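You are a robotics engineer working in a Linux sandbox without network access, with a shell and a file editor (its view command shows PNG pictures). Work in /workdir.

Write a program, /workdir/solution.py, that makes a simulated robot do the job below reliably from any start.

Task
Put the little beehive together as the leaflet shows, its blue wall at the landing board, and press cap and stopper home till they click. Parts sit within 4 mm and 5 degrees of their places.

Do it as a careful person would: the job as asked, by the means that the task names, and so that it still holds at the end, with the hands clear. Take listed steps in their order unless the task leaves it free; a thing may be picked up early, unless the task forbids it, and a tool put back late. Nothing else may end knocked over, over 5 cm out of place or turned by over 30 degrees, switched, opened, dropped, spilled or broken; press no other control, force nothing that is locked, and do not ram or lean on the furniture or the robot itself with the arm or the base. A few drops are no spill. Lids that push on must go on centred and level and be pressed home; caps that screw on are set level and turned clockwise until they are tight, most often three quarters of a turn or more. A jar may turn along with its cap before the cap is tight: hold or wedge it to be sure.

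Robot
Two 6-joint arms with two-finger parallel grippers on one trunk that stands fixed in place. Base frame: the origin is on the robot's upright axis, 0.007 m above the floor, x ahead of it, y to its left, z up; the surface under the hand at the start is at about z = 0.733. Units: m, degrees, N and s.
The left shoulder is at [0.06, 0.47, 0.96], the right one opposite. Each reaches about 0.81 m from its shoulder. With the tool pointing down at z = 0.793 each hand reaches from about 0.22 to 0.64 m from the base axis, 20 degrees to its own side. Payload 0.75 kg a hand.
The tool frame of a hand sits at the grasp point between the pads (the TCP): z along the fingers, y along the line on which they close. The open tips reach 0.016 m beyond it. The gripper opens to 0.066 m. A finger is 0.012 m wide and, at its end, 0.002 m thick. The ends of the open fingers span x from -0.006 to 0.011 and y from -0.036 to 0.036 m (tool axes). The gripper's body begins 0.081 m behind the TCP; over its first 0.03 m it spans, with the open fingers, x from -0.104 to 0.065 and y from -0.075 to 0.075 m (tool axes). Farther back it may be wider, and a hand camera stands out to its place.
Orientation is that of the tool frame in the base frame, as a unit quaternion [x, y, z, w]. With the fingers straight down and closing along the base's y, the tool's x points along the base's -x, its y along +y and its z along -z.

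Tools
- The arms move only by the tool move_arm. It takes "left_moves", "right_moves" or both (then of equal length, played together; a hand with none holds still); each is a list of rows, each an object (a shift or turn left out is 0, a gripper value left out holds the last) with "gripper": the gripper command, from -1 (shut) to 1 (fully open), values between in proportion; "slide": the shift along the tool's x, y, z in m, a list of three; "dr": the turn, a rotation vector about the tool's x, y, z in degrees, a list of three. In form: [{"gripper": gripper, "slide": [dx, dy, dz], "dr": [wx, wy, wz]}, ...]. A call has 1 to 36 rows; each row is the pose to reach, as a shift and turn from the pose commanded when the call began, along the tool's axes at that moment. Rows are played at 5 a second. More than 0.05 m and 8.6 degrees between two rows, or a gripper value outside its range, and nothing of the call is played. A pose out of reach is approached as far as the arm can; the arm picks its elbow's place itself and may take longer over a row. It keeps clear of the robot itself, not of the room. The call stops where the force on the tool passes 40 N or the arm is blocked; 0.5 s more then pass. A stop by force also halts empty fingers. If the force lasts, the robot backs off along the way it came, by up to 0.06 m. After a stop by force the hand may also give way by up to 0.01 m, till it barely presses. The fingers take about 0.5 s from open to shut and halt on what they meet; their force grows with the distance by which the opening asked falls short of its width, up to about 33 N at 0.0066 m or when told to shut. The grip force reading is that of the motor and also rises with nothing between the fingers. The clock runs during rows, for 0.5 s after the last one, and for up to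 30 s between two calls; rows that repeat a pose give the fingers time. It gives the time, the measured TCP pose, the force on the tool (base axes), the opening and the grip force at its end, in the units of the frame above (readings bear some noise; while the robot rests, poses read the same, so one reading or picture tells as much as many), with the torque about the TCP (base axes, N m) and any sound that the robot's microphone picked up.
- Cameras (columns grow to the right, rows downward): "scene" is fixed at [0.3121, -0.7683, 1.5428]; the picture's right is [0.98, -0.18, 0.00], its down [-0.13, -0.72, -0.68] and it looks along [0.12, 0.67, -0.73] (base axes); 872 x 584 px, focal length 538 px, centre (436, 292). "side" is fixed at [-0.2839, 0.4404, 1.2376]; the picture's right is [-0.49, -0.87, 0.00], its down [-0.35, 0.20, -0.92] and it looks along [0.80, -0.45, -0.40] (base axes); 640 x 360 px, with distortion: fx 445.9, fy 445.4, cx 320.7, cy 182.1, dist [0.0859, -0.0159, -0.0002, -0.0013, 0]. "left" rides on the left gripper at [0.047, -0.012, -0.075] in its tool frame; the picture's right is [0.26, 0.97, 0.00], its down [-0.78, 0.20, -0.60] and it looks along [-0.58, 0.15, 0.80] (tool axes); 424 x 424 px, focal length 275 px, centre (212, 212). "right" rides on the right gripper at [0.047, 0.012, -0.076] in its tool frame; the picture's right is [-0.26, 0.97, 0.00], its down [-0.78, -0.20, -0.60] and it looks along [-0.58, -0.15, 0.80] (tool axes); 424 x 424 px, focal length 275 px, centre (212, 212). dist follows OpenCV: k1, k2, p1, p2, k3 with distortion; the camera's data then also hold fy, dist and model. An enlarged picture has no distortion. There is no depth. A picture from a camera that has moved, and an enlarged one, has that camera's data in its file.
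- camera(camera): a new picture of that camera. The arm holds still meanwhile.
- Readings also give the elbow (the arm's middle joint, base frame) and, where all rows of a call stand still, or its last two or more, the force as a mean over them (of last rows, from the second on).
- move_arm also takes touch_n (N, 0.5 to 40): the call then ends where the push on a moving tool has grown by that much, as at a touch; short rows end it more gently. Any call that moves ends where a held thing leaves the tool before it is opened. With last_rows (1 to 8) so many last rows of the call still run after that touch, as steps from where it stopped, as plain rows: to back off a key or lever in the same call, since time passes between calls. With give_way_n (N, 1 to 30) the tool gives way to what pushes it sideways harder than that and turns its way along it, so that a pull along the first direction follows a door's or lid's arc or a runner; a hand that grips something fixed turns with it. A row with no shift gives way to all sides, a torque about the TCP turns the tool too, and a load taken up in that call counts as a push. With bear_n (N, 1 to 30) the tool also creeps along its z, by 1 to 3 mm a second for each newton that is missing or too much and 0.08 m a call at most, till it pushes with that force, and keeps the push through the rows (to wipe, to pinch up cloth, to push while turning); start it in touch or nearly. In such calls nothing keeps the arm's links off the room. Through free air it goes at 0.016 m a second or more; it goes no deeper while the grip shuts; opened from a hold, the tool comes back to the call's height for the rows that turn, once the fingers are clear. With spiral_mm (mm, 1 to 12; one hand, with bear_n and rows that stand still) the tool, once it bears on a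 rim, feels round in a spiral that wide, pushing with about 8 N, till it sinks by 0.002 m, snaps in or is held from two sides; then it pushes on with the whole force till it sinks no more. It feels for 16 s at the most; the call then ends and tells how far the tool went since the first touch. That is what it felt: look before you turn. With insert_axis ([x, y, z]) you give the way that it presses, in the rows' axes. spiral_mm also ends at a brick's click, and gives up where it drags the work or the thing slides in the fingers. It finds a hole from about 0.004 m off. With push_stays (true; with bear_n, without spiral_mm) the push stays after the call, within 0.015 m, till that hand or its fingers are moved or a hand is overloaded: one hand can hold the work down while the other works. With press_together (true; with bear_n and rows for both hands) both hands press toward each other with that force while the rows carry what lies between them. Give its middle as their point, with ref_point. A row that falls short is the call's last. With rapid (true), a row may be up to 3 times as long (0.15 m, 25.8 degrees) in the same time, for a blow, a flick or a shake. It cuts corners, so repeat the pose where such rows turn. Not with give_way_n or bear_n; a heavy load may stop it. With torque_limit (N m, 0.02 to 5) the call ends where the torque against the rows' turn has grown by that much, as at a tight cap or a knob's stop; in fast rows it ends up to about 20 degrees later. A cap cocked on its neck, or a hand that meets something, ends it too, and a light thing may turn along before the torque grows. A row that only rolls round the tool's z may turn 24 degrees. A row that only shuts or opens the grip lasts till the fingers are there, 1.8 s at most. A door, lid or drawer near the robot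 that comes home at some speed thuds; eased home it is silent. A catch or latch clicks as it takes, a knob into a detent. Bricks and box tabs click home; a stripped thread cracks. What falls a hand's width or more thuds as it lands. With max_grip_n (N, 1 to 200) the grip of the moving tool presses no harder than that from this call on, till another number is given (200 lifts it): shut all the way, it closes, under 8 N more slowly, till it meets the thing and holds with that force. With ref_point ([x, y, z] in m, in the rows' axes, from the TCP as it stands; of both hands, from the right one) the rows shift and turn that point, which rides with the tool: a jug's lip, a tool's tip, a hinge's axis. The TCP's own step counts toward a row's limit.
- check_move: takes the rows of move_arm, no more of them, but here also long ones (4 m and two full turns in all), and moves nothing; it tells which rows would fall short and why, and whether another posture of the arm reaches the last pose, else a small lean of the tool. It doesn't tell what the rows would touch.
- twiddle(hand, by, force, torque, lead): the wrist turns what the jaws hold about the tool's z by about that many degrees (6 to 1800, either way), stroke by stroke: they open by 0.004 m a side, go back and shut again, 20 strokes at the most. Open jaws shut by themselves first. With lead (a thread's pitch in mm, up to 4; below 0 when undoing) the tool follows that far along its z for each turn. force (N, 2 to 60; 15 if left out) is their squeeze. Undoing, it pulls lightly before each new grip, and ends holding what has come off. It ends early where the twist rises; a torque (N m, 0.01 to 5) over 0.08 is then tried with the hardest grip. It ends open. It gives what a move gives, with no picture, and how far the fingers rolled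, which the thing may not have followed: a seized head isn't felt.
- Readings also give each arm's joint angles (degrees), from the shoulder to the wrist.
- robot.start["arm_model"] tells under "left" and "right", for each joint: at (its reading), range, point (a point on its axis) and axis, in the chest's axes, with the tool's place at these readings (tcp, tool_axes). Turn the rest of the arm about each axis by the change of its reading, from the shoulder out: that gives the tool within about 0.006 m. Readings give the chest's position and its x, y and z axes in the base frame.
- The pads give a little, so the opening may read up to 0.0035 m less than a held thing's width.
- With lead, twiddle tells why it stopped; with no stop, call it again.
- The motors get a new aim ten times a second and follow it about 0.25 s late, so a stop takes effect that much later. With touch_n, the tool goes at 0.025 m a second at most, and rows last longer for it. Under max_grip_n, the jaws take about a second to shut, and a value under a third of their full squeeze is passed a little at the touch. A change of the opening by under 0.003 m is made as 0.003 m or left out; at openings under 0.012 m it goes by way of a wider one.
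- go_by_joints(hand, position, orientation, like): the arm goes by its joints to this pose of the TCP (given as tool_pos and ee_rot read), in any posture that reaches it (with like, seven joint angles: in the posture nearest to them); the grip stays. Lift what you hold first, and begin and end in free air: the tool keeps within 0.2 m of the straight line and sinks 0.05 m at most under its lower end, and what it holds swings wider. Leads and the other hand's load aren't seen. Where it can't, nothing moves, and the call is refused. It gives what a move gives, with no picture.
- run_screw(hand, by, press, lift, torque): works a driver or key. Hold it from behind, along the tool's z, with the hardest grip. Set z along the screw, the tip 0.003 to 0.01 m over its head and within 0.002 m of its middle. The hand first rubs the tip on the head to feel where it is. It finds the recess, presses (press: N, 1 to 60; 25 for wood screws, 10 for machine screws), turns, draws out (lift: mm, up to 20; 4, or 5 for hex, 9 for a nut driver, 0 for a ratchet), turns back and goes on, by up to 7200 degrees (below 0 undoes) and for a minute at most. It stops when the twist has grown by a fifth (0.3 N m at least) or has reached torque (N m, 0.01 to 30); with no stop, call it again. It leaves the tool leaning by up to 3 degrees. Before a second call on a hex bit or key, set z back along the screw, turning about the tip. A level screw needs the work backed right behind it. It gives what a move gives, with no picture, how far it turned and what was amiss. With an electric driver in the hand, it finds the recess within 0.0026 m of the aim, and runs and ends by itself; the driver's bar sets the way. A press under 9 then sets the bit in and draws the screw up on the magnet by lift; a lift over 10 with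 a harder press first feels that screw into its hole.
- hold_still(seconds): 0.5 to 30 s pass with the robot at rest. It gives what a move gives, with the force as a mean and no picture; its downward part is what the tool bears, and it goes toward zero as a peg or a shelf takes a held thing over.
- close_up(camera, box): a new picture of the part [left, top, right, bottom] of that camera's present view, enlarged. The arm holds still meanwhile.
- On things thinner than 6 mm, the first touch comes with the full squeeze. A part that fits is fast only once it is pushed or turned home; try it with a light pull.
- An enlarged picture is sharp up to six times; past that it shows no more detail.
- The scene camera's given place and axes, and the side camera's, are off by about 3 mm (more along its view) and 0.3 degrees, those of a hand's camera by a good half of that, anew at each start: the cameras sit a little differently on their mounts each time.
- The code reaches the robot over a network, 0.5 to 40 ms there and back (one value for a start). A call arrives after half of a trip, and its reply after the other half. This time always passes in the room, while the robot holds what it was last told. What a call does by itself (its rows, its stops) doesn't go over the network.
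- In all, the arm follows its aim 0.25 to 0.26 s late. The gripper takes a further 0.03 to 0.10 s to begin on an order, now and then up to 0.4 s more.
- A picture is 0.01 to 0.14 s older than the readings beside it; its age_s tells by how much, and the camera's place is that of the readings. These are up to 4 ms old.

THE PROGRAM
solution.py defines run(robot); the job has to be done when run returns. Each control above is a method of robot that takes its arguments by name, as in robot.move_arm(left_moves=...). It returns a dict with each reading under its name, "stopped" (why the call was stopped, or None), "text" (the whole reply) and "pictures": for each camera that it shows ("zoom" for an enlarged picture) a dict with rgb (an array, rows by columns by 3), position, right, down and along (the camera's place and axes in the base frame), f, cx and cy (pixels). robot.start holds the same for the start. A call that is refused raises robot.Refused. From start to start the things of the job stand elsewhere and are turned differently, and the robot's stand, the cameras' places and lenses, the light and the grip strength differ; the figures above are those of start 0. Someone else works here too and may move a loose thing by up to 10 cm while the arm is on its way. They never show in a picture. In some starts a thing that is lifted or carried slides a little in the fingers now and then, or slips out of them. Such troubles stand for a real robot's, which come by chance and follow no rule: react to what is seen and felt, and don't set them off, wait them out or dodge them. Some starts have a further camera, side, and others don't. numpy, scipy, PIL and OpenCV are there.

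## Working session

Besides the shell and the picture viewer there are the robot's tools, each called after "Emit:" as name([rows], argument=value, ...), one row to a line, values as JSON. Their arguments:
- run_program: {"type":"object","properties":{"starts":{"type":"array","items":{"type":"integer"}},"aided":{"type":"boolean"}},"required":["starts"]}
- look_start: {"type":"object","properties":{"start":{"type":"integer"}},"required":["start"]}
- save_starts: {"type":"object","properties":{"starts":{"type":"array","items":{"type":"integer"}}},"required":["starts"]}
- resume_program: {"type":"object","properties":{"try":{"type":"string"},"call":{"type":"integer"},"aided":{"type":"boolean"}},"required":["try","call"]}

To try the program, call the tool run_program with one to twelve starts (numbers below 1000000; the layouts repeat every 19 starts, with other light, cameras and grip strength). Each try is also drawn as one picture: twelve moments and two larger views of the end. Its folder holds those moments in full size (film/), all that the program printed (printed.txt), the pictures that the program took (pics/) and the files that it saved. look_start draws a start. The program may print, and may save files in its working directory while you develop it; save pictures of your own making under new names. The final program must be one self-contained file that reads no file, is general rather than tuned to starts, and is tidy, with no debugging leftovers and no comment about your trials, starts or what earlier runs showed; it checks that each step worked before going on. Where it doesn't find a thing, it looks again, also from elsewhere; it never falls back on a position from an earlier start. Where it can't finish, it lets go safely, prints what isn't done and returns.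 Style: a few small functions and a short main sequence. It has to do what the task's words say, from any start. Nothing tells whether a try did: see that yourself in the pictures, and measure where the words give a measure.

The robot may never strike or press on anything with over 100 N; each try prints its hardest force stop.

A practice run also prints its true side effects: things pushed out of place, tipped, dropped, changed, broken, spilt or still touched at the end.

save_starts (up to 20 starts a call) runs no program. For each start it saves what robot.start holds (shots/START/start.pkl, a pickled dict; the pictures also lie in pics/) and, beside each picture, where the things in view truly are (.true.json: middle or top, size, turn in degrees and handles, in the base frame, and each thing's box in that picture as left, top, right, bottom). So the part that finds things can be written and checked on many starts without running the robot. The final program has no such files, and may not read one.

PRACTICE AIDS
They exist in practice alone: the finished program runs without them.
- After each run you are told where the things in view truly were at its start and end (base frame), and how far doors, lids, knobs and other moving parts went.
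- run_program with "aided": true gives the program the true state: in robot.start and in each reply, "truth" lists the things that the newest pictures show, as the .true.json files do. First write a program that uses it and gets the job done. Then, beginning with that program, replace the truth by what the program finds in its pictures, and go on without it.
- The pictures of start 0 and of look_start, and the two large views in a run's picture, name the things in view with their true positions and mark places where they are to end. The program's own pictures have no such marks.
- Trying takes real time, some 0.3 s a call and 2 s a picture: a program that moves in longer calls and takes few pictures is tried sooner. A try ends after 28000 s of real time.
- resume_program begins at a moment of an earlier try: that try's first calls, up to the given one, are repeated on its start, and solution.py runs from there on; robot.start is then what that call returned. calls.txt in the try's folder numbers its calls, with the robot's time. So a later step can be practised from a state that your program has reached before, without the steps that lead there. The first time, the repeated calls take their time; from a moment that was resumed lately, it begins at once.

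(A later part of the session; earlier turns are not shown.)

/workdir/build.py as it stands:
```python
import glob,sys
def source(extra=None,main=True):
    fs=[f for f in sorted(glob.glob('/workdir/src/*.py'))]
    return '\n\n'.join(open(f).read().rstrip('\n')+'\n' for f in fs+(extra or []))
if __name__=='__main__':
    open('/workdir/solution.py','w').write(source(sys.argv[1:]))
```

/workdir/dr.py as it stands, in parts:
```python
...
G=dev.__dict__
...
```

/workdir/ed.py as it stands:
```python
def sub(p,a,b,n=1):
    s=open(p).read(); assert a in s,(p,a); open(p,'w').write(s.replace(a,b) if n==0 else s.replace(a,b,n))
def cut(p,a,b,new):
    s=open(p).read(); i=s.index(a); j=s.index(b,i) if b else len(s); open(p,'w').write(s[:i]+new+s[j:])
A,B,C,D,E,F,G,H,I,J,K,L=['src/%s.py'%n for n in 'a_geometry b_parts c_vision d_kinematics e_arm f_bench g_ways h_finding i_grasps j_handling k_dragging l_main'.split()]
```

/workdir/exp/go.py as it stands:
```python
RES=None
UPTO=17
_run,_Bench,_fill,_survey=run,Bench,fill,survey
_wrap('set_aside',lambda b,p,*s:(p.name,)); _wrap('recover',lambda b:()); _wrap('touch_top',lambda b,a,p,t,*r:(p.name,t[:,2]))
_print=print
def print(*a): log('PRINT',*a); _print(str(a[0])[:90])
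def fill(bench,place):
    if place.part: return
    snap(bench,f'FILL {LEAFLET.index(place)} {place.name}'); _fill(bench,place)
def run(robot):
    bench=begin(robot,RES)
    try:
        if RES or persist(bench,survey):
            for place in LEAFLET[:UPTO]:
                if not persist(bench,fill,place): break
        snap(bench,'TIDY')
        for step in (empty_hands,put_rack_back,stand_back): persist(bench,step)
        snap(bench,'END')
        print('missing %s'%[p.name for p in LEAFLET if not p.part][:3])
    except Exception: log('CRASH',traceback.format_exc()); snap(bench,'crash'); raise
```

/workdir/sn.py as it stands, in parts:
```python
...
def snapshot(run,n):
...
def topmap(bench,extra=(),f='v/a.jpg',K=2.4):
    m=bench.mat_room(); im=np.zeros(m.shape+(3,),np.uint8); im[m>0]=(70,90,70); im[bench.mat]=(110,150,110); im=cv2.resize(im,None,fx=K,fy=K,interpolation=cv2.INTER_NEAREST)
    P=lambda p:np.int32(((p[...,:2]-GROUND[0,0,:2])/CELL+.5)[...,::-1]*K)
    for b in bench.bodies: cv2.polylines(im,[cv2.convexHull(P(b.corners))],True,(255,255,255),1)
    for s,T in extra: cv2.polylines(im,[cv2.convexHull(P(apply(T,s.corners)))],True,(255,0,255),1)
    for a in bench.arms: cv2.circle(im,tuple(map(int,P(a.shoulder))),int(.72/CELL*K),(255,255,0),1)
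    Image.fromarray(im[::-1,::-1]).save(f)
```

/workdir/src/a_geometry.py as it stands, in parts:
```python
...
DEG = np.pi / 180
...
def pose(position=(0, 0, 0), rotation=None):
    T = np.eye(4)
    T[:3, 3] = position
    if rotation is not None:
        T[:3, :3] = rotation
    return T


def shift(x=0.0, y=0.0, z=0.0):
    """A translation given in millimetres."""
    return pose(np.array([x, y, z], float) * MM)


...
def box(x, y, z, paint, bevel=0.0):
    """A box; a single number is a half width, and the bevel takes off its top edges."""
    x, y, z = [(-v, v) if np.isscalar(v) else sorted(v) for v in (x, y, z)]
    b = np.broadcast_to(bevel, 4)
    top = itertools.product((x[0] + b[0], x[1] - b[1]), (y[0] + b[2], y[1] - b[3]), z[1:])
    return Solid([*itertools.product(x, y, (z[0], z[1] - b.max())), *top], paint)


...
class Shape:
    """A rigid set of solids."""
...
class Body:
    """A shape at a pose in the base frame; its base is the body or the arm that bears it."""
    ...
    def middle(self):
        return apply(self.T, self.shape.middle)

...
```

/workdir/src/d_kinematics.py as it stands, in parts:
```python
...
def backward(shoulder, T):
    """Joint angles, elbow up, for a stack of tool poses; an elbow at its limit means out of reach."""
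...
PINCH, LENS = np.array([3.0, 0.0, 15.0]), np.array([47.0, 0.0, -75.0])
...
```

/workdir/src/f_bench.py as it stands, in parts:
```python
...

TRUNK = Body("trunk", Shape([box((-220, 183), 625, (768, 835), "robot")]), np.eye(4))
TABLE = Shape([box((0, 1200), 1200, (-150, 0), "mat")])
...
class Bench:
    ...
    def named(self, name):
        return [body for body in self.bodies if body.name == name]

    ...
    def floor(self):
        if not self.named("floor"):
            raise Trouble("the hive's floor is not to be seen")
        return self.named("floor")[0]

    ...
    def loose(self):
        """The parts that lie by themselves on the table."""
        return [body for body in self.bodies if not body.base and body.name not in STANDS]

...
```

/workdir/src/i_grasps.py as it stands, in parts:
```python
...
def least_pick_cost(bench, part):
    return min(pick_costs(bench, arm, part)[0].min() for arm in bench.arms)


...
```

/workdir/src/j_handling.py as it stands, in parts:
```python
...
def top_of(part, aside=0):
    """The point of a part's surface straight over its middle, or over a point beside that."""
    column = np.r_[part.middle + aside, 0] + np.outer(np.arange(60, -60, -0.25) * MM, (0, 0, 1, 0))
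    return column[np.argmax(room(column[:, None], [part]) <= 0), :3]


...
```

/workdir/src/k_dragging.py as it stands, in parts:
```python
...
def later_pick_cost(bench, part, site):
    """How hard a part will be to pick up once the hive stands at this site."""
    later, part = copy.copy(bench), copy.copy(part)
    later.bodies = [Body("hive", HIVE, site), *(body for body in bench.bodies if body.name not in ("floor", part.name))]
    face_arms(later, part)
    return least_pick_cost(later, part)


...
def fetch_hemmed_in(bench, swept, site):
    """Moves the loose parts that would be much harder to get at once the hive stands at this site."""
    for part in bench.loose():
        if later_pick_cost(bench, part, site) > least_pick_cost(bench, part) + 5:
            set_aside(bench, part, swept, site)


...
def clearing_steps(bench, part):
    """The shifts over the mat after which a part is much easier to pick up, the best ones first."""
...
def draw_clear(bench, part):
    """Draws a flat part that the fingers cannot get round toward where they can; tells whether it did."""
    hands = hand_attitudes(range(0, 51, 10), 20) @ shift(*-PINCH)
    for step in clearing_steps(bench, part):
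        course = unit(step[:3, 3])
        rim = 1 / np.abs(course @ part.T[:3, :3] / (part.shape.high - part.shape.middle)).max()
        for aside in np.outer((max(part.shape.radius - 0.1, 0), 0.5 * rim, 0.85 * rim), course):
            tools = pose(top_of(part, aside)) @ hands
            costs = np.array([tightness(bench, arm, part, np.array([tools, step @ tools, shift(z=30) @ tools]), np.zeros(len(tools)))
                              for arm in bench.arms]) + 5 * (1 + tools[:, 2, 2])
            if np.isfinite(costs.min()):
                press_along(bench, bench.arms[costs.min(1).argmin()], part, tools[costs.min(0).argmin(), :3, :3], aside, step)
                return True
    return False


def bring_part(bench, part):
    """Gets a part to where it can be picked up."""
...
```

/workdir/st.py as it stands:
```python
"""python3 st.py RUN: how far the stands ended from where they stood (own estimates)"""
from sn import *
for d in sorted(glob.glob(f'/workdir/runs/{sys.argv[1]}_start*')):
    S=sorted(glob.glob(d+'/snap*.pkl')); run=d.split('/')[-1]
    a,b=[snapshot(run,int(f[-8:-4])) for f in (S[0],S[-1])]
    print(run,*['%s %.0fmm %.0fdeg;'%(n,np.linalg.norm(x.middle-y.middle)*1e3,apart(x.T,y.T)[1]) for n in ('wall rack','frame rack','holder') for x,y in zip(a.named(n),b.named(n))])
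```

View /workdir/start0/pics/000_scene.png

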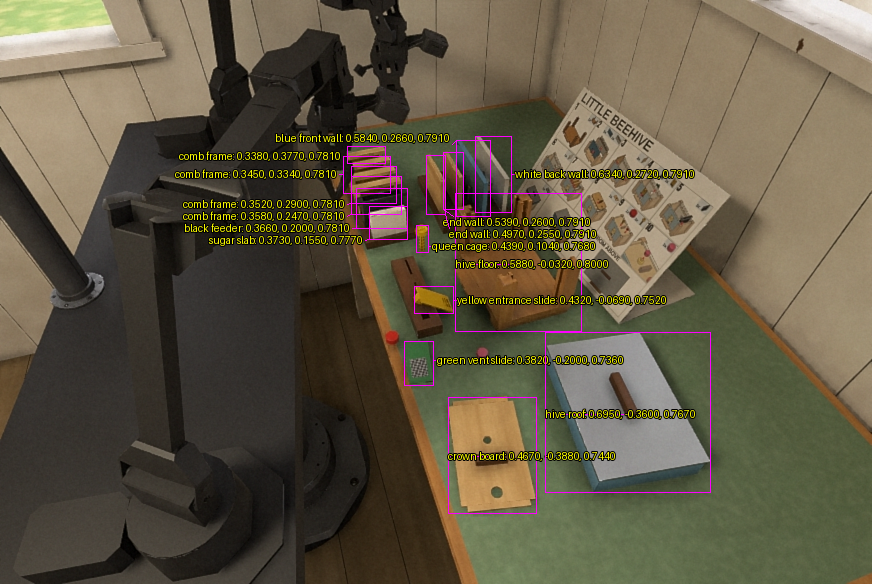

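```bash
cd /workdir && cp -r src old/src_ctx16a && export OMP_NUM_THREADS=1 OPENBLAS_NUM_THREADS=1 && cat > /tmp/e.py <<'E'
from ed import *
sub(F,'''TRUNK = Body("trunk", Shape([box((-220, 183), 625, (768, 835), "robot")]), np.eye(4))''','''PEDESTALS = [box((-40, 162), (400 * s, 540 * s), (835, 885), "robot") for s in (-1, 1)]
TRUNK = Body("trunk", Shape([box((-220, 183), 625, (768, 835), "robot"), *PEDESTALS]), np.eye(4))''')
E
PYTHONPATH=$PYTHONPATH:/workdir python3 /tmp/e.py; python3 build.py exp/devkit.py exp/go.py; cat dr.py; grep SNAP runs/047_start77/log.txt | head -3;  grep SNAP runs/047_start167/log.txt | head -2
cat > /tmp/e2.py <<'E'
from sn import *
import glob
for run,n in (('047_start77',None),('047_start77',1289),('047_start167',None),('047_start167',1059)):
    n=n or int(sorted(glob.glob(f'runs/{run}/snap*'))[0][-8:-4])
    b=snapshot(run,n)
    p=b.named('crown board')[0]
    print(run,n,b.floor.middle*1e3,least_pick_cost(b,p),b.urgency)
    print([s[:2,3]*1e3 for s in clearing_steps(b,p)])
    G['press_along']=lambda bench,arm,part,att,aside,step: print('PRESS',arm.side,att[:,2],att[:,0],top_of(part,aside)*1e3,step[:2,3]*1e3,backward(arm.shoulder,pose(top_of(part,aside),att)@shift(*-PINCH))/DEG)
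    print(draw_clear(b,p))
    if run=='047_start77' and n<1000: topmap(b)
E
PYTHONPATH=$PYTHONPATH:/workdir python3 /tmp/e2.py
```

```text
"""offline drop data"""
from dev import *
import dev,os
G=dev.__dict__
dec=lambda p:{**p,'rgb':cv2.imdecode(p['rgb'],1)}
DROPS=sorted(glob.glob('/workdir/runs/0*/drop*.pkl'),key=lambda f:(f.split('_')[0],int(f.split('start')[1].split('/')[0]),f))
class Rob:
    Refused=KeyError
    def load(s,d):
        s.pic=p=dec(d['pic']); s.K=K=4 if d['side']=='scene' else 2; s.big=cv2.resize(p['rgb'],None,fx=K,fy=K,interpolation=cv2.INTER_CUBIC)
        for t in map(dec,d['tiles']):
            a=p['f']*K/t['f']; M=np.array([[a,0,p['cx']*K-.5-a*(t['cx']-.5)],[0,a,p['cy']*K-.5-a*(t['cy']-.5)]])
            cv2.warpAffine(t['rgb'],M,s.big.shape[1::-1],s.big,cv2.INTER_LINEAR,cv2.BORDER_TRANSPARENT)
    def camera(s,camera): return dict(pictures={camera:s.pic})
    def close_up(s,camera,box):
        p=s.pic; h,w=p['rgb'].shape[:2]; l,t,r,b=box; z=min(w/(r-l),h/(b-t),1.5*s.K)
        im=cv2.resize(s.big[t*s.K:b*s.K,l*s.K:r*s.K],None,fx=z/s.K,fy=z/s.K,interpolation=cv2.INTER_AREA if z<s.K else cv2.INTER_CUBIC)
        return dict(pictures={'zoom':{**p,'rgb':im,'f':p['f']*z,'cx':(p['cx']-l)*z,'cy':(p['cy']-t)*z}})
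class U(pickle.Unpickler):
    def persistent_load(s,k): return ROB if k=='robot' else G[k[6:]] if k.startswith('class ') else {**SHAPES,'TABLE':TABLE}[k]
ROB=Rob()
def load(i):
    f=DROPS[i]; bench=U(open(f.replace('drop','snap'),'rb')).load()[1]; return bench,pickle.load(open(f,'rb'))
def goto(bench,d):
    for a,e in zip(bench.arms,d['errors']): a.errors=e.copy(); a.note(d['reading'])
    ROB.load(d); return {'scene':bench,'left':bench.arms[0],'right':bench.arms[1]}[d['side']]
if __name__=='__main__':
    ims=[]
    for i in range(len(DROPS)):
        bench,D=load(i); im=cv2.resize(dec(D[2]['tiles'][0])['rgb'],(250,250),interpolation=cv2.INTER_AREA); cv2.putText(im,'%d s%s %s'%(i,DROPS[i].split('start')[1].split('/')[0],bench.lost[-1][0].name),(3,14),0,.5,(255,255,0),1); ims.append(im)
    mont(ims,'v/a.jpg',8,1)
[90 100] SNAP FILL 0 white wall call 90 clock 63.5
[146 154] SNAP FILL 0 white wall call 146 clock 113.5
[388 525] SNAP FILL 1 blue wall call 388 clock 353.4
[107 115] SNAP FILL 0 white wall call 107 clock 73.0
[205 211] SNAP FILL 1 blue wall call 205 clock 166.6
047_start77 90 [ 554.  -118.9  799.7] inf 1
[]
False
047_start77 1289 [ 408.1 -341.   798.9] inf 1
[]
False
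047_start167 107 [ 429.3 -223.2  790.2] inf 1
[array([56.6, 41.1]), array([ 26.5, -36.4]), array([ 21.6, -66.6]), array([ 36.4, -26.5]), array([ 13.9, -42.8]), array([45.,  0.]), array([42.8, 13.9]), array([36.4, 26.5]), array([ 14.7, -20.2]), array([ 42.8, -13.9])]
PRESS right [-0.5 -0.2 -0.9] [-0.7  0.7  0.2] [ 202.5 -488.4  727.9] [56.6 41.1] [  2.6  23.4 141.6 -12.3  44.5  53.7]
True
047_start167 1059 [ 428.9 -224.4  790.1] inf 1
[array([56.6, 41.1]), array([ 26.5, -36.4]), array([ 41.1, -56.6]), array([ 21.6, -66.6]), array([ 36.4, -26.5]), array([45.,  0.]), array([42.8, 13.9]), array([ 42.8, -13.9]), array([  -0., -110.]), array([36.4, 26.5])]
PRESS right [-0.5 -0.2 -0.9] [-0.7  0.7  0.2] [ 201.  -490.3  728.2] [56.6 41.1] [  2.6  23.3 141.5 -12.3  44.8  53.6]
True
```

View /workdir/v/a.jpg

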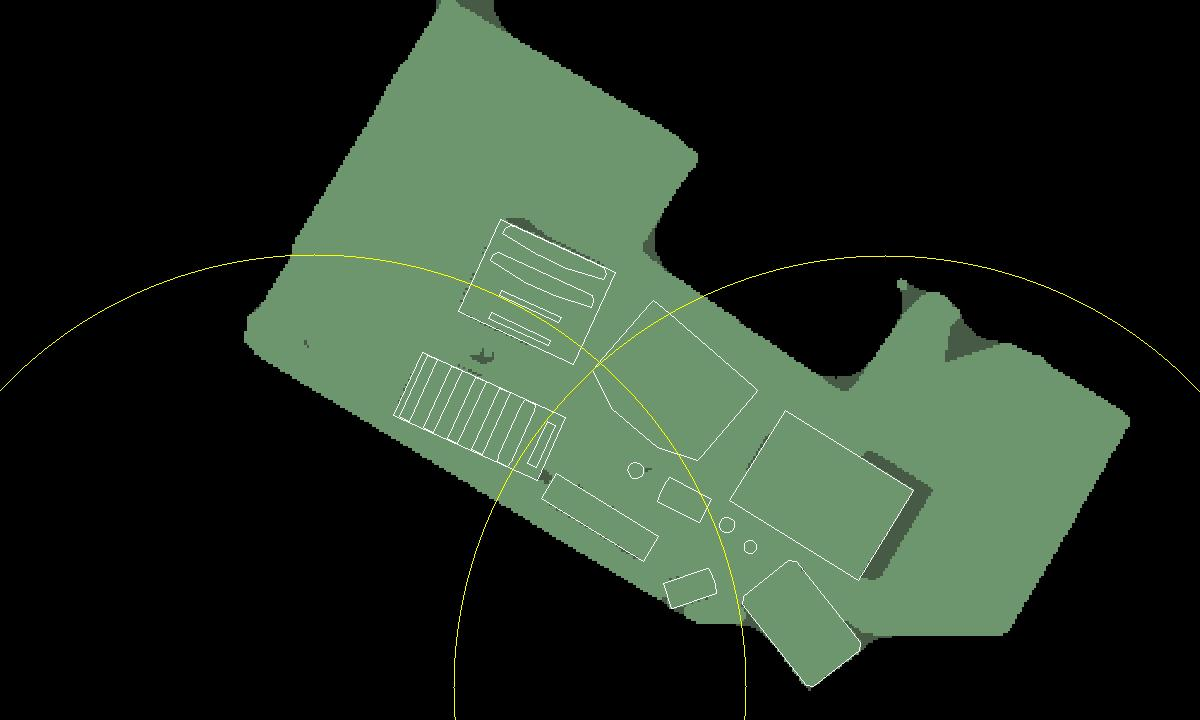

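```bash
cd /workdir && export OMP_NUM_THREADS=1 OPENBLAS_NUM_THREADS=1 && cat > /tmp/e.py <<'E'
from ed import *
sub(K,'''    for part in bench.loose():
        if later_pick_cost(bench, part, site) >''','''    for part in bench.loose():
        if part.middle[0] < TRUNK.shape.high[0]:
            bring_part(bench, part)
        if later_pick_cost(bench, part, site) >''')
E
PYTHONPATH=$PYTHONPATH:/workdir python3 /tmp/e.py; python3 build.py exp/devkit.py exp/go.py; cat mock3.py; timeout 500 python3 mock3.py 047_start77 146 2>&1 | tail -30; grep -E "SET_ASIDE|TOUCH_TOP|drag plan|PRINT|SNAP" /tmp/mock*/log.txt log.txt 2>/dev/null | cut -c1-200 | head -60
```

```text
"""mock run from a snapshot: python3 mock3.py RUN CALL  -> /tmp/mock3_RUN/log.txt"""
import sys,os,pickle,numpy as np
import sn
from mock import Mock
from scipy.spatial.transform import Rotation
run,call=sys.argv[1],int(sys.argv[2]); src=sn.snapshot(run,call)
G={'__name__':'sol'}; exec(compile(open('solution.py').read(),'solution.py','exec'),G)
r=Mock(0,G); d=f'/tmp/mock3_{run}'; os.makedirs(d,exist_ok=True); os.chdir(d); os.system('rm -f *')
G['fit']=lambda v,b,*a,**k:{x:(0.5,200) for x in b}
def survey(bench):
    bench.bodies=[G['Body'](b.name,G['SHAPES'][b.name],b.T) for b in src.bodies]; bench.mat=src.mat; bench.table.T=src.table.T; bench.beyond=src.beyond; bench.rim=src.rim
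    for b,s in zip(bench.bodies,src.bodies): b.base=s.base and bench.bodies[src.bodies.index(s.base)]; b.home=s.home
    for p,q in zip(G['LEAFLET'],sn.LEAFLET):
        if q.part: p.part,p.base=bench.bodies[src.bodies.index(q.part)],bench.floor
    for a,s in zip(bench.arms,src.arms): a.errors[22:25]=s.errors[22:25]
G['survey']=survey
G['take_stock']=lambda b:None
_p=G['pinch']
def p(b,arm,part,k,lean=0): r.width[arm.side]=(G['grasps_of'](part.name).width[k]-0.7)/1e3; return _p(b,arm,part,k,lean)
G['pinch']=p
_b=G['bear_down']
def bd(arm,limit): _b(arm,limit); arm.clicked=limit>30
G['bear_down']=bd
G['run'](r)
os.system('''awk '/SNAP FILL/{printf " %s:", $5} /SNAP TIDY/{printf " tidy:"} /PINCH/{printf "p"} /PRINT [^m]/{printf "!"} /TOUCH_TOP/{printf "T"} /DRAGGED/{printf "D"} /SET_ASIDE/{printf "A(%s)",$4}' log.txt; echo; grep "drag plan" log.txt''')
 0:TA(crown)ppDpDpDpp 1:pppp 2:pp 3:pp 4:ppp 5:ppp 6:pp 7:pp 8:pp 9:pp 10:pp 11:pp 12:p 13:p 14:pT 15:pT 16:p tidy:pDpDpD
[0 5]    drag plan wall rack merit 9.1 from 215.7 [-100.7  -84.3   67.9] 5 of 16 try 0 21484 []
[0 8]    drag plan floor merit 15.9 from 513.8 [-141.1 -229.3  -19. ] 20 of 20 try 0 56574 []
[134 16]    drag plan wall rack merit 9.4 from 215.7 [-93.1 -84.1  69.9] 7 of 16 try 0 20162 []
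[181 19]    drag plan wall rack merit 9.3 from 106.4 [-66.4 -66.6  41.7] 8 of 10 try 0 17214 []
[1474 50]    drag plan wall rack merit 0.0 from 89.9 [ 83.1  82.3 -56.5] 2 of 14 try 0 26059 []
[1502 52]    drag plan wall rack merit 0.0 from 76.3 [ 64.8  66.6 -50.6] 12 of 12 try 0 34746 []
[1534 54]    drag plan wall rack merit 0.0 from 53.8 [ 22.4  45.1 -35.4] 8 of 8 try 0 17188 []
missing []
/tmp/mock0/log.txt:[0 0] SNAP FILL 0 white wall call 0 clock 0.0
/tmp/mock0/log.txt:[0 2]    drag plan floor cost 59.6 merit 22.0 from 407.2 [ -66.9 -266.9   -4.7] 20 ['roof', 'crown board', 'green slide', 'cap']
/tmp/mock0/log.txt:[0 2] SET_ASIDE crown board
/tmp/mock0/log.txt:[33 4] SET_ASIDE roof
/tmp/mock0/log.txt:[63 5] SET_ASIDE green slide
/tmp/mock0/log.txt:[93 7] SET_ASIDE cap
/tmp/mock0/log.txt:[170 10]    drag plan floor cost 17.5 merit 13.9 from 21.9 [-26.3 -27.2 -18.5] 5 []
/tmp/mock0/log.txt:[266 16] SNAP FILL 1 blue wall call 266 clock 165.60000000000005
/tmp/mock0/log.txt:[330 18] SNAP FILL 2 end wall call 330 clock 216.70000000000005
/tmp/mock0/log.txt:[395 20] SNAP FILL 3 end wall call 395 clock 267.20000000000005
/tmp/mock0/log.txt:[461 22] SNAP FILL 4 yellow slide call 461 clock 331.2999999999999
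/tmp/mock0/log.txt:[505 24] SNAP FILL 5 green slide call 505 clock 353.79999999999984
/tmp/mock0/log.txt:[552 25] SNAP FILL 6 feeder call 552 clock 376.39999999999975
/tmp/mock0/log.txt:[619 28] SNAP FILL 7 slab call 619 clock 423.7999999999996
/tmp/mock0/log.txt:[683 30] SNAP FILL 8 frame call 683 clock 469.79999999999956
/tmp/mock0/log.txt:[749 33] SNAP FILL 9 frame call 749 clock 518.7999999999995
/tmp/mock0/log.txt:[816 35] SNAP FILL 10 frame call 816 clock 571.8999999999993
/tmp/mock0/log.txt:[880 36] SNAP FILL 11 frame call 880 clock 618.1999999999991
/tmp/mock0/log.txt:[943 38] SNAP FILL 12 crown board call 943 clock 665.199999999999
/tmp/mock0/log.txt:[986 39] SNAP FILL 13 cage call 986 clock 684.899999999999
/tmp/mock0/log.txt:[1031 40] SNAP FILL 14 stopper call 1031 clock 710.499999999999
/tmp/mock0/log.txt:[1116 42] SNAP FILL 15 cap call 1116 clock 758.2000000000004
/tmp/mock0/log.txt:[1200 43] SNAP FILL 16 roof call 1200 clock 808.9000000000019
/tmp/mock0/log.txt:[1247 44] SNAP END call 1247 clock 833.4000000000019
/tmp/mock0/log.txt:[1247 44] PRINT missing []
/tmp/mock12/log.txt:[0 0] SNAP FILL 0 white wall call 0 clock 0.0
/tmp/mock12/log.txt:[87 8] SNAP FILL 1 blue wall call 87 clock 76.40000000000003
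/tmp/mock12/log.txt:[156 10] SNAP FILL 2 end wall call 156 clock 124.80000000000004
/tmp/mock12/log.txt:[227 13] SNAP FILL 3 end wall call 227 clock 177.4000000000001
/tmp/mock12/log.txt:[300 14] SNAP FILL 4 yellow slide call 300 clock 231.40000000000015
/tmp/mock12/log.txt:[386 18] SNAP FILL 5 green slide call 386 clock 296.50000000000017
/tmp/mock12/log.txt:[468 21] SNAP FILL 6 feeder call 468 clock 363.4000000000001
/tmp/mock12/log.txt:[515 24] SNAP FILL 7 slab call 515 clock 393.70000000000005
/tmp/mock12/log.txt:[563 26] SNAP FILL 8 frame call 563 clock 417.2
/tmp/mock12/log.txt:[637 29] SNAP FILL 9 frame call 637 clock 462.8999999999999
/tmp/mock12/log.txt:[709 31] SNAP FILL 10 frame call 709 clock 523.1999999999999
/tmp/mock12/log.txt:[779 32] SNAP FILL 11 frame call 779 clock 584.6999999999998
/tmp/mock12/log.txt:[823 34] SNAP FILL 12 crown board call 823 clock 613.2999999999997
/tmp/mock12/log.txt:[869 35] SNAP FILL 13 cage call 869 clock 641.0999999999996
/tmp/mock12/log.txt:[913 36] SNAP FILL 14 stopper call 913 clock 665.2999999999994
/tmp/mock12/log.txt:[976 37] TOUCH_TOP stopper [-0.3  0.4 -0.9]
/tmp/mock12/log.txt:[1001 38] SNAP FILL 15 cap call 1001 clock 726.3999999999988
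/tmp/mock12/log.txt:[1062 39] TOUCH_TOP cap [-0.  0. -1.]
/tmp/mock12/log.txt:[1087 39] SNAP FILL 16 roof call 1087 clock 791.6999999999981
/tmp/mock12/log.txt:[1141 40] SNAP TIDY call 1141 clock 820.0999999999985
/tmp/mock12/log.txt:[1142 40] SNAP END call 1142 clock 823.3999999999985
/tmp/mock12/log.txt:[1142 40] PRINT missing []
/tmp/mock14/log.txt:[0 0] SNAP FILL 0 white wall call 0 clock 0.0
/tmp/mock14/log.txt:[0 5]    drag plan wall rack merit 13.5 from 152.7 [ -62.7 -135.5   47.4] 15 of 15 try 1 3064 []
/tmp/mock14/log.txt:[0 9]    drag plan floor merit 23.0 from 959.3 [-159.3 -168.6   -2.6] 20 of 20 try 0 57271 ['roof', 'yellow slide', 'cage', 'stopper', 'cap']
/tmp/mock14/log.txt:[0 9] SET_ASIDE roof
/tmp/mock14/log.txt:[0 11]    drag plan roof merit 4.7 from 222.2 [ -48.9 -113.8    0. ] 9 of 9 try 0 54563 []
/tmp/mock14/log.txt:[49 12] SET_ASIDE stopper
/tmp/mock14/log.txt:[76 13] SET_ASIDE yellow slide
/tmp/mock14/log.txt:[105 15] SET_ASIDE cage
/tmp/mock14/log.txt:[135 15] SET_ASIDE cap
/tmp/mock14/log.txt:[236 21]    drag plan wall rack merit 17.5 from 152.7 [ -27.5 -120.5   38.8] 12 of 12 try 1 2929 []
/tmp/mock14/log.txt:[359 26] SNAP FILL 1 blue wall call 359 clock 200.40000000000003
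/tmp/mock14/log.txt:[426 30] SNAP FILL 2 end wall call 426 clock 254.4
/tmp/mock14/log.txt:[489 31] SNAP FILL 3 end wall call 489 clock 302.3999999999999
```

```bash
cd /workdir && export OMP_NUM_THREADS=1 OPENBLAS_NUM_THREADS=1 && cat > /tmp/e.py <<'E'
from ed import *
sub(K,'''for arm in bench.arms]) + 5 * (1 + tools[:, 2, 2])
''','''for arm in bench.arms]) + 5 * (1 + tools[:, 2, 2]) + bench.random.random(len(tools))
''')
E
PYTHONPATH=$PYTHONPATH:/workdir python3 /tmp/e.py; timeout 400 ./mk 2 5
```

```text
missing []
missing []
```

Emit:
run_program(starts=[171,172,173,174,175,176,177])

```text
start 171: the program ran to its end; ended at 1239 s after 1526 calls; force stops 0; side effects: none; picture: runs/049_start171/film.png
truly, at the start (base frame, m): hive floor middle [0.588, -0.032, 0.803], turned -81.0 degrees; blue front wall middle [0.584, 0.265, 0.794], turned -83.0 degrees; white back wall middle [0.634, 0.272, 0.794], turned -83.0 degrees; end wall middle [0.539, 0.26, 0.794], turned -83.0 degrees; end wall middle [0.497, 0.254, 0.794], turned -83.0 degrees; yellow entrance slide middle [0.432, -0.069, 0.754], turned -85.0 degrees; green vent slide middle [0.382, -0.2, 0.738], turned 178.0 degrees; comb frame middle [0.338, 0.377, 0.784], turned -81.0 degrees; comb frame middle [0.345, 0.333, 0.784], turned -81.0 degrees; comb frame middle [0.352, 0.29, 0.784], turned -81.0 degrees; comb frame middle [0.359, 0.247, 0.784], turned -81.0 degrees; black feeder middle [0.366, 0.2, 0.784], turned -81.0 degrees; sugar slab middle [0.373, 0.155, 0.779], turned -81.0 degrees; crown board middle [0.467, -0.388, 0.747], turned -95.0 degrees; queen cage middle [0.439, 0.104, 0.77], turned 11.0 degrees; hive roof middle [0.695, -0.36, 0.769], turned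 -91.0 degrees
truly, at the end (base frame, m): hive floor middle [0.489, -0.292, 0.803], turned -92.0 degrees; blue front wall middle [0.439, -0.289, 0.818], turned -92.0 degrees; white back wall middle [0.565, -0.294, 0.818], turned 88.0 degrees; end wall middle [0.506, -0.192, 0.818], turned 178.0 degrees; end wall middle [0.499, -0.393, 0.818], turned -2.0 degrees; yellow entrance slide middle [0.425, -0.289, 0.805], turned -92.0 degrees; green vent slide middle [0.579, -0.295, 0.805], turned 88.0 degrees; comb frame middle [0.502, -0.292, 0.818], turned -92.0 degrees; comb frame middle [0.504, -0.257, 0.818], turned -92.0 degrees; comb frame middle [0.501, -0.327, 0.818], turned 88.0 degrees; comb frame middle [0.504, -0.222, 0.818], turned 88.0 degrees; black feeder middle [0.5, -0.361, 0.818], turned -92.0 degrees; sugar slab middle [0.502, -0.362, 0.817], turned -92.0 degrees; crown board middle [0.501, -0.292, 0.872], turned -92.0 degrees; queen cage middle [0.501, -0.275, 0.848], turned 21.0 degrees; hive roof middle [0.501, -0.292, 0.892], turned -92.0 degrees
missing []

start 172: the program ran to its end; ended at 1144 s after 1424 calls; force stops 0; side effects: none; picture: runs/049_start172/film.png
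truly, at the start (base frame, m): hive floor middle [0.597, 0.237, 0.8], turned -86.0 degrees; blue front wall middle [0.569, 0.512, 0.791], turned -70.0 degrees; white back wall middle [0.616, 0.529, 0.791], turned -70.0 degrees; end wall middle [0.526, 0.496, 0.791], turned -70.0 degrees; end wall middle [0.487, 0.482, 0.791], turned -70.0 degrees; yellow entrance slide middle [0.383, -0.024, 0.736], turned 63.0 degrees; green vent slide middle [0.479, 0.088, 0.736], turned -163.0 degrees; comb frame middle [0.299, 0.531, 0.781], turned -70.0 degrees; comb frame middle [0.314, 0.49, 0.781], turned -70.0 degrees; comb frame middle [0.329, 0.449, 0.781], turned -70.0 degrees; comb frame middle [0.345, 0.408, 0.781], turned -70.0 degrees; black feeder middle [0.361, 0.363, 0.781], turned -70.0 degrees; sugar slab middle [0.377, 0.32, 0.777], turned -70.0 degrees; crown board middle [0.471, -0.195, 0.744], turned -97.0 degrees; queen cage middle [0.457, 0.179, 0.768], turned 165.0 degrees; hive roof middle [0.646, -0.07, 0.767], turned -77.0 degrees
truly, at the end (base frame, m): hive floor middle [0.495, 0.216, 0.8], turned -59.0 degrees; blue front wall middle [0.453, 0.19, 0.815], turned -59.0 degrees; white back wall middle [0.561, 0.255, 0.815], turned 121.0 degrees; end wall middle [0.455, 0.31, 0.815], turned 31.0 degrees; end wall middle [0.559, 0.136, 0.815], turned 31.0 degrees; yellow entrance slide middle [0.44, 0.183, 0.803], turned -59.0 degrees; green vent slide middle [0.573, 0.263, 0.803], turned 121.0 degrees; comb frame middle [0.507, 0.222, 0.815], turned -59.0 degrees; comb frame middle [0.489, 0.253, 0.815], turned -59.0 degrees; comb frame middle [0.526, 0.193, 0.815], turned 121.0 degrees; comb frame middle [0.472, 0.283, 0.815], turned -59.0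 degrees; black feeder middle [0.542, 0.162, 0.815], turned -59.0 degrees; sugar slab middle [0.547, 0.163, 0.815], turned -59.0 degrees; crown board middle [0.507, 0.222, 0.869], turned -59.0 degrees; queen cage middle [0.498, 0.237, 0.846], turned 121.0 degrees; hive roof middle [0.507, 0.222, 0.89], turned -59.0 degrees
the fingers missed the crown board
missing []

start 173: the program ran to its end; ended at 1156 s after 1363 calls; force stops 0; side effects: none; picture: runs/049_start173/film.png
truly, at the start (base frame, m): hive floor middle [0.547, -0.325, 0.811], turned 78.0 degrees; blue front wall middle [0.633, -0.023, 0.802], turned -88.0 degrees; white back wall middle [0.683, -0.022, 0.802], turned -88.0 degrees; end wall middle [0.587, -0.025, 0.802], turned -88.0 degrees; end wall middle [0.545, -0.026, 0.802], turned -88.0 degrees; yellow entrance slide middle [0.344, -0.403, 0.747], turned 160.0 degrees; green vent slide middle [0.415, -0.266, 0.747], turned -98.0 degrees; comb frame middle [0.407, 0.186, 0.792], turned -95.0 degrees; comb frame middle [0.403, 0.142, 0.792], turned -95.0 degrees; comb frame middle [0.4, 0.098, 0.792], turned -95.0 degrees; comb frame middle [0.396, 0.055, 0.792], turned -95.0 degrees; black feeder middle [0.392, 0.008, 0.792], turned -95.0 degrees; sugar slab middle [0.388, -0.038, 0.788], turned -95.0 degrees; crown board middle [0.336, -0.582, 0.755], turned -98.0 degrees; queen cage middle [0.472, -0.154, 0.779], turned 105.0 degrees; hive roof middle [0.527, -0.672, 0.778], turned -103.0 degrees
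truly, at the end (base frame, m): hive floor middle [0.451, -0.313, 0.811], turned 77.0 degrees; blue front wall middle [0.499, -0.325, 0.826], turned 77.0 degrees; white back wall middle [0.377, -0.296, 0.826], turned -103.0 degrees; end wall middle [0.415, -0.408, 0.826], turned 167.0 degrees; end wall middle [0.461, -0.212, 0.826], turned 167.0 degrees; yellow entrance slide middle [0.513, -0.329, 0.814], turned 77.0 degrees; green vent slide middle [0.362, -0.293, 0.814], turned -103.0 degrees; comb frame middle [0.423, -0.378, 0.826], turned -103.0 degrees; comb frame middle [0.446, -0.276, 0.826], turned -103.0 degrees; comb frame middle [0.43, -0.345, 0.826], turned -103.0 degrees; comb frame middle [0.438, -0.31, 0.826], turned -103.0 degrees; black feeder middle [0.454, -0.242, 0.826], turned -103.0 degrees; sugar slab middle [0.456, -0.241, 0.826], turned -103.0 degrees; crown board middle [0.439, -0.31, 0.88], turned 77.0 degrees; queen cage middle [0.434, -0.328, 0.857], turned -11.0 degrees; hive roof middle [0.438, -0.31, 0.901], turned 77.0 degrees
missing []

start 174: the program ran to its end; ended at 1270 s after 1436 calls; force stops 0; side effects: none; picture: runs/049_start174/film.png
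truly, at the start (base frame, m): hive floor middle [0.564, -0.085, 0.813], turned -106.0 degrees; blue front wall middle [0.655, 0.182, 0.804], turned -95.0 degrees; white back wall middle [0.705, 0.178, 0.804], turned -95.0 degrees; end wall middle [0.609, 0.186, 0.804], turned -95.0 degrees; end wall middle [0.568, 0.19, 0.804], turned -95.0 degrees; yellow entrance slide middle [0.406, -0.113, 0.749], turned 157.0 degrees; green vent slide middle [0.331, -0.03, 0.791], turned -98.0 degrees; comb frame middle [0.483, 0.328, 0.794], turned -104.0 degrees; comb frame middle [0.472, 0.285, 0.794], turned -104.0 degrees; comb frame middle [0.461, 0.243, 0.794], turned -104.0 degrees; comb frame middle [0.45, 0.2, 0.794], turned -104.0 degrees; black feeder middle [0.556, 0.422, 0.788], turned -48.0 degrees; sugar slab middle [0.427, 0.11, 0.79], turned -104.0 degrees; crown board middle [0.293, -0.352, 0.757], turned -103.0 degrees; queen cage middle [0.275, -0.206, 0.781], turned 87.0 degrees; hive roof middle [0.519, -0.394, 0.78], turned -131.0 degrees
truly, at the end (base frame, m): hive floor middle [0.488, -0.331, 0.813], turned -134.0 degrees; blue front wall middle [0.452, -0.296, 0.828], turned -134.0 degrees; white back wall middle [0.543, -0.384, 0.828], turned 46.0 degrees; end wall middle [0.568, -0.268, 0.828], turned 136.0 degrees; end wall middle [0.427, -0.413, 0.828], turned -44.0 degrees; yellow entrance slide middle [0.442, -0.287, 0.816], turned -134.0 degrees; green vent slide middle [0.553, -0.394, 0.816], turned 46.0 degrees; comb frame middle [0.546, -0.29, 0.828], turned -134.0 degrees; comb frame middle [0.472, -0.365, 0.828], turned -134.0 degrees; comb frame middle [0.523, -0.315, 0.828], turned -134.0 degrees; comb frame middle [0.497,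 -0.34, 0.828], turned -134.0 degrees; black feeder middle [0.449, -0.39, 0.828], turned 46.0 degrees; sugar slab middle [0.452, -0.391, 0.828], turned -134.0 degrees; crown board middle [0.498, -0.34, 0.882], turned -134.0 degrees; queen cage middle [0.51, -0.327, 0.859], turned 31.0 degrees; hive roof middle [0.497, -0.341, 0.903], turned -134.0 degrees
missing []

start 175: the program ran to its end; ended at 1427 s after 1647 calls; force stops 0; side effects: none; picture: runs/049_start175/film.png
truly, at the start (base frame, m): hive floor middle [0.557, -0.064, 0.815], turned -86.0 degrees; blue front wall middle [0.606, 0.207, 0.806], turned -78.0 degrees; white back wall middle [0.655, 0.218, 0.806], turned -78.0 degrees; end wall middle [0.561, 0.197, 0.806], turned -78.0 degrees; end wall middle [0.52, 0.188, 0.806], turned -78.0 degrees; yellow entrance slide middle [0.451, -0.142, 0.751], turned 97.0 degrees; green vent slide middle [0.377, -0.229, 0.751], turned 148.0 degrees; comb frame middle [0.376, 0.353, 0.796], turned -86.0 degrees; comb frame middle [0.379, 0.309, 0.796], turned -86.0 degrees; comb frame middle [0.382, 0.265, 0.796], turned -86.0 degrees; comb frame middle [0.385, 0.221, 0.796], turned -86.0 degrees; black feeder middle [0.388, 0.175, 0.796], turned -86.0 degrees; sugar slab middle [0.391, 0.129, 0.792], turned -86.0 degrees; crown board middle [0.406, -0.411, 0.759], turned -90.0 degrees; queen cage middle [0.713, -0.127, 0.783], turned 139.0 degrees; hive roof middle [0.639, -0.433, 0.782], turned 169.0 degrees
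truly, at the end (base frame, m): hive floor middle [0.488, -0.354, 0.815], turned -140.0 degrees; blue front wall middle [0.457, -0.316, 0.83], turned -140.0 degrees; white back wall middle [0.539, -0.412, 0.83], turned 40.0 degrees; end wall middle [0.575, -0.299, 0.83], turned 130.0 degrees; end wall middle [0.42, -0.43, 0.83], turned -49.0 degrees; yellow entrance slide middle [0.448, -0.305, 0.818], turned -140.0 degrees; green vent slide middle [0.548, -0.423, 0.818], turned 40.0 degrees; comb frame middle [0.497, -0.364, 0.83], turned -139.0 degrees; comb frame middle [0.523, -0.341, 0.83], turned -140.0 degrees; comb frame middle [0.47, -0.386, 0.83], turned -139.0 degrees; comb frame middle [0.55, -0.318, 0.83], turned -139.0 degrees; black feeder middle [0.445, -0.409, 0.83], turned -140.0 degrees; sugar slab middle [0.446, -0.409, 0.83], turned -140.0 degrees; crown board middle [0.497, -0.364, 0.884], turned -140.0 degrees; queen cage middle [0.511, -0.353, 0.861], turned 47.0 degrees; hive roof middle [0.498, -0.365, 0.905], turned -139.0 degrees
the yellow slide has shifted in the fingers
the cap is not where it was
stopped in row 2 (left hand): the held thing left the tool; the commanded pose is now the 
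missing []

start 176: the program ran to its end; ended at 1262 s after 1510 calls; force stops 0; side effects: none; picture: runs/049_start176/film.png
truly, at the start (base frame, m): hive floor middle [0.608, -0.164, 0.811], turned -77.0 degrees; blue front wall middle [0.667, 0.112, 0.802], turned -118.0 degrees; white back wall middle [0.711, 0.088, 0.802], turned -118.0 degrees; end wall middle [0.626, 0.133, 0.802], turned -118.0 degrees; end wall middle [0.589, 0.153, 0.802], turned -118.0 degrees; yellow entrance slide middle [0.421, -0.314, 0.752], turned -129.0 degrees; green vent slide middle [0.331, -0.127, 0.762], turned 62.0 degrees; comb frame middle [0.458, 0.269, 0.792], turned -102.0 degrees; comb frame middle [0.449, 0.225, 0.792], turned -102.0 degrees; comb frame middle [0.44, 0.182, 0.792], turned -102.0 degrees; comb frame middle [0.431, 0.139, 0.792], turned -102.0 degrees; black feeder middle [0.474, 0.354, 0.786], turned -136.0 degrees; sugar slab middle [0.412, 0.048, 0.788], turned -102.0 degrees; crown board middle [0.358, -0.556, 0.755], turned -94.0 degrees; queen cage middle [0.437, -0.175, 0.779], turned 110.0 degrees; hive roof middle [0.577, -0.522, 0.778], turned -110.0 degrees
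truly, at the end (base frame, m): hive floor middle [0.487, -0.229, 0.811], turned -108.0 degrees; blue front wall middle [0.441, -0.214, 0.826], turned -108.0 degrees; white back wall middle [0.56, -0.253, 0.826], turned 72.0 degrees; end wall middle [0.531, -0.137, 0.826], turned -18.0 degrees; end wall middle [0.469, -0.329, 0.826], turned 162.0 degrees; yellow entrance slide middle [0.427, -0.209, 0.814], turned -108.0 degrees; green vent slide middle [0.574, -0.257, 0.814], turned 72.0 degrees; comb frame middle [0.522, -0.166, 0.826], turned 72.0 degrees; comb frame middle [0.49, -0.267, 0.826], turned -108.0 degrees; comb frame middle [0.511, -0.2, 0.826], turned -108.0 degrees; comb frame middle [0.499, -0.233, 0.826], turned -108.0 degrees; black feeder middle [0.48, -0.3, 0.826], turned 72.0 degrees; sugar slab middle [0.479, -0.301, 0.826], turned 72.0 degrees; crown board middle [0.501, -0.234, 0.88], turned -108.0 degrees; queen cage middle [0.507, -0.217, 0.857], turned 164.0 degrees; hive roof middle [0.5, -0.233, 0.901], turned -108.0 degrees
missing []

start 177: the program ran to its end; ended at 1434 s after 1595 calls; force stops 0; side effects: none; picture: runs/049_start177/film.png
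truly, at the start (base frame, m): hive floor middle [0.581, -0.172, 0.803], turned -14.0 degrees; blue front wall middle [0.649, 0.095, 0.794], turned -121.0 degrees; white back wall middle [0.692, 0.07, 0.794], turned -121.0 degrees; end wall middle [0.61, 0.119, 0.794], turned -121.0 degrees; end wall middle [0.574, 0.141, 0.794], turned -121.0 degrees; yellow entrance slide middle [0.331, -0.064, 0.738], turned 154.0 degrees; green vent slide middle [0.43, -0.068, 0.754], turned -95.0 degrees; comb frame middle [0.454, 0.29, 0.784], turned -105.0 degrees; comb frame middle [0.443, 0.248, 0.784], turned -105.0 degrees; comb frame middle [0.432, 0.205, 0.784], turned -105.0 degrees; comb frame middle [0.42, 0.163, 0.784], turned -105.0 degrees; black feeder middle [0.408, 0.117, 0.784], turned -105.0 degrees; sugar slab middle [0.397, 0.073, 0.779], turned -105.0 degrees; crown board middle [0.316, -0.466, 0.747], turned -105.0 degrees; queen cage middle [0.302, -0.189, 0.77], turned -14.0 degrees; hive roof middle [0.51, -0.503, 0.769], turned -94.0 degrees
truly, at the end (base frame, m): hive floor middle [0.481, -0.278, 0.803], turned -4.0 degrees; blue front wall middle [0.478, -0.327, 0.818], turned -4.0 degrees; white back wall middle [0.487, -0.202, 0.818], turned 176.0 degrees; end wall middle [0.381, -0.258, 0.818], turned -94.0 degrees; end wall middle [0.583, -0.271, 0.818], turned 86.0 degrees; yellow entrance slide middle [0.477, -0.342, 0.805], turned -4.0 degrees; green vent slide middle [0.487, -0.187, 0.805], turned 176.0 degrees; comb frame middle [0.413, -0.26, 0.818], turned -4.0 degrees; comb frame middle [0.518, -0.266, 0.818], turned -4.0 degrees; comb frame middle [0.448, -0.261, 0.818], turned -4.0 degrees; comb frame middle [0.483, -0.265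, 0.818], turned -4.0 degrees; black feeder middle [0.553, -0.268, 0.818], turned -4.0 degrees; sugar slab middle [0.553, -0.269, 0.817], turned 176.0 degrees; crown board middle [0.482, -0.264, 0.872], turned -4.0 degrees; queen cage middle [0.465, -0.263, 0.848], turned -7.0 degrees; hive roof middle [0.483, -0.264, 0.892], turned 176.0 degrees
missing []
```

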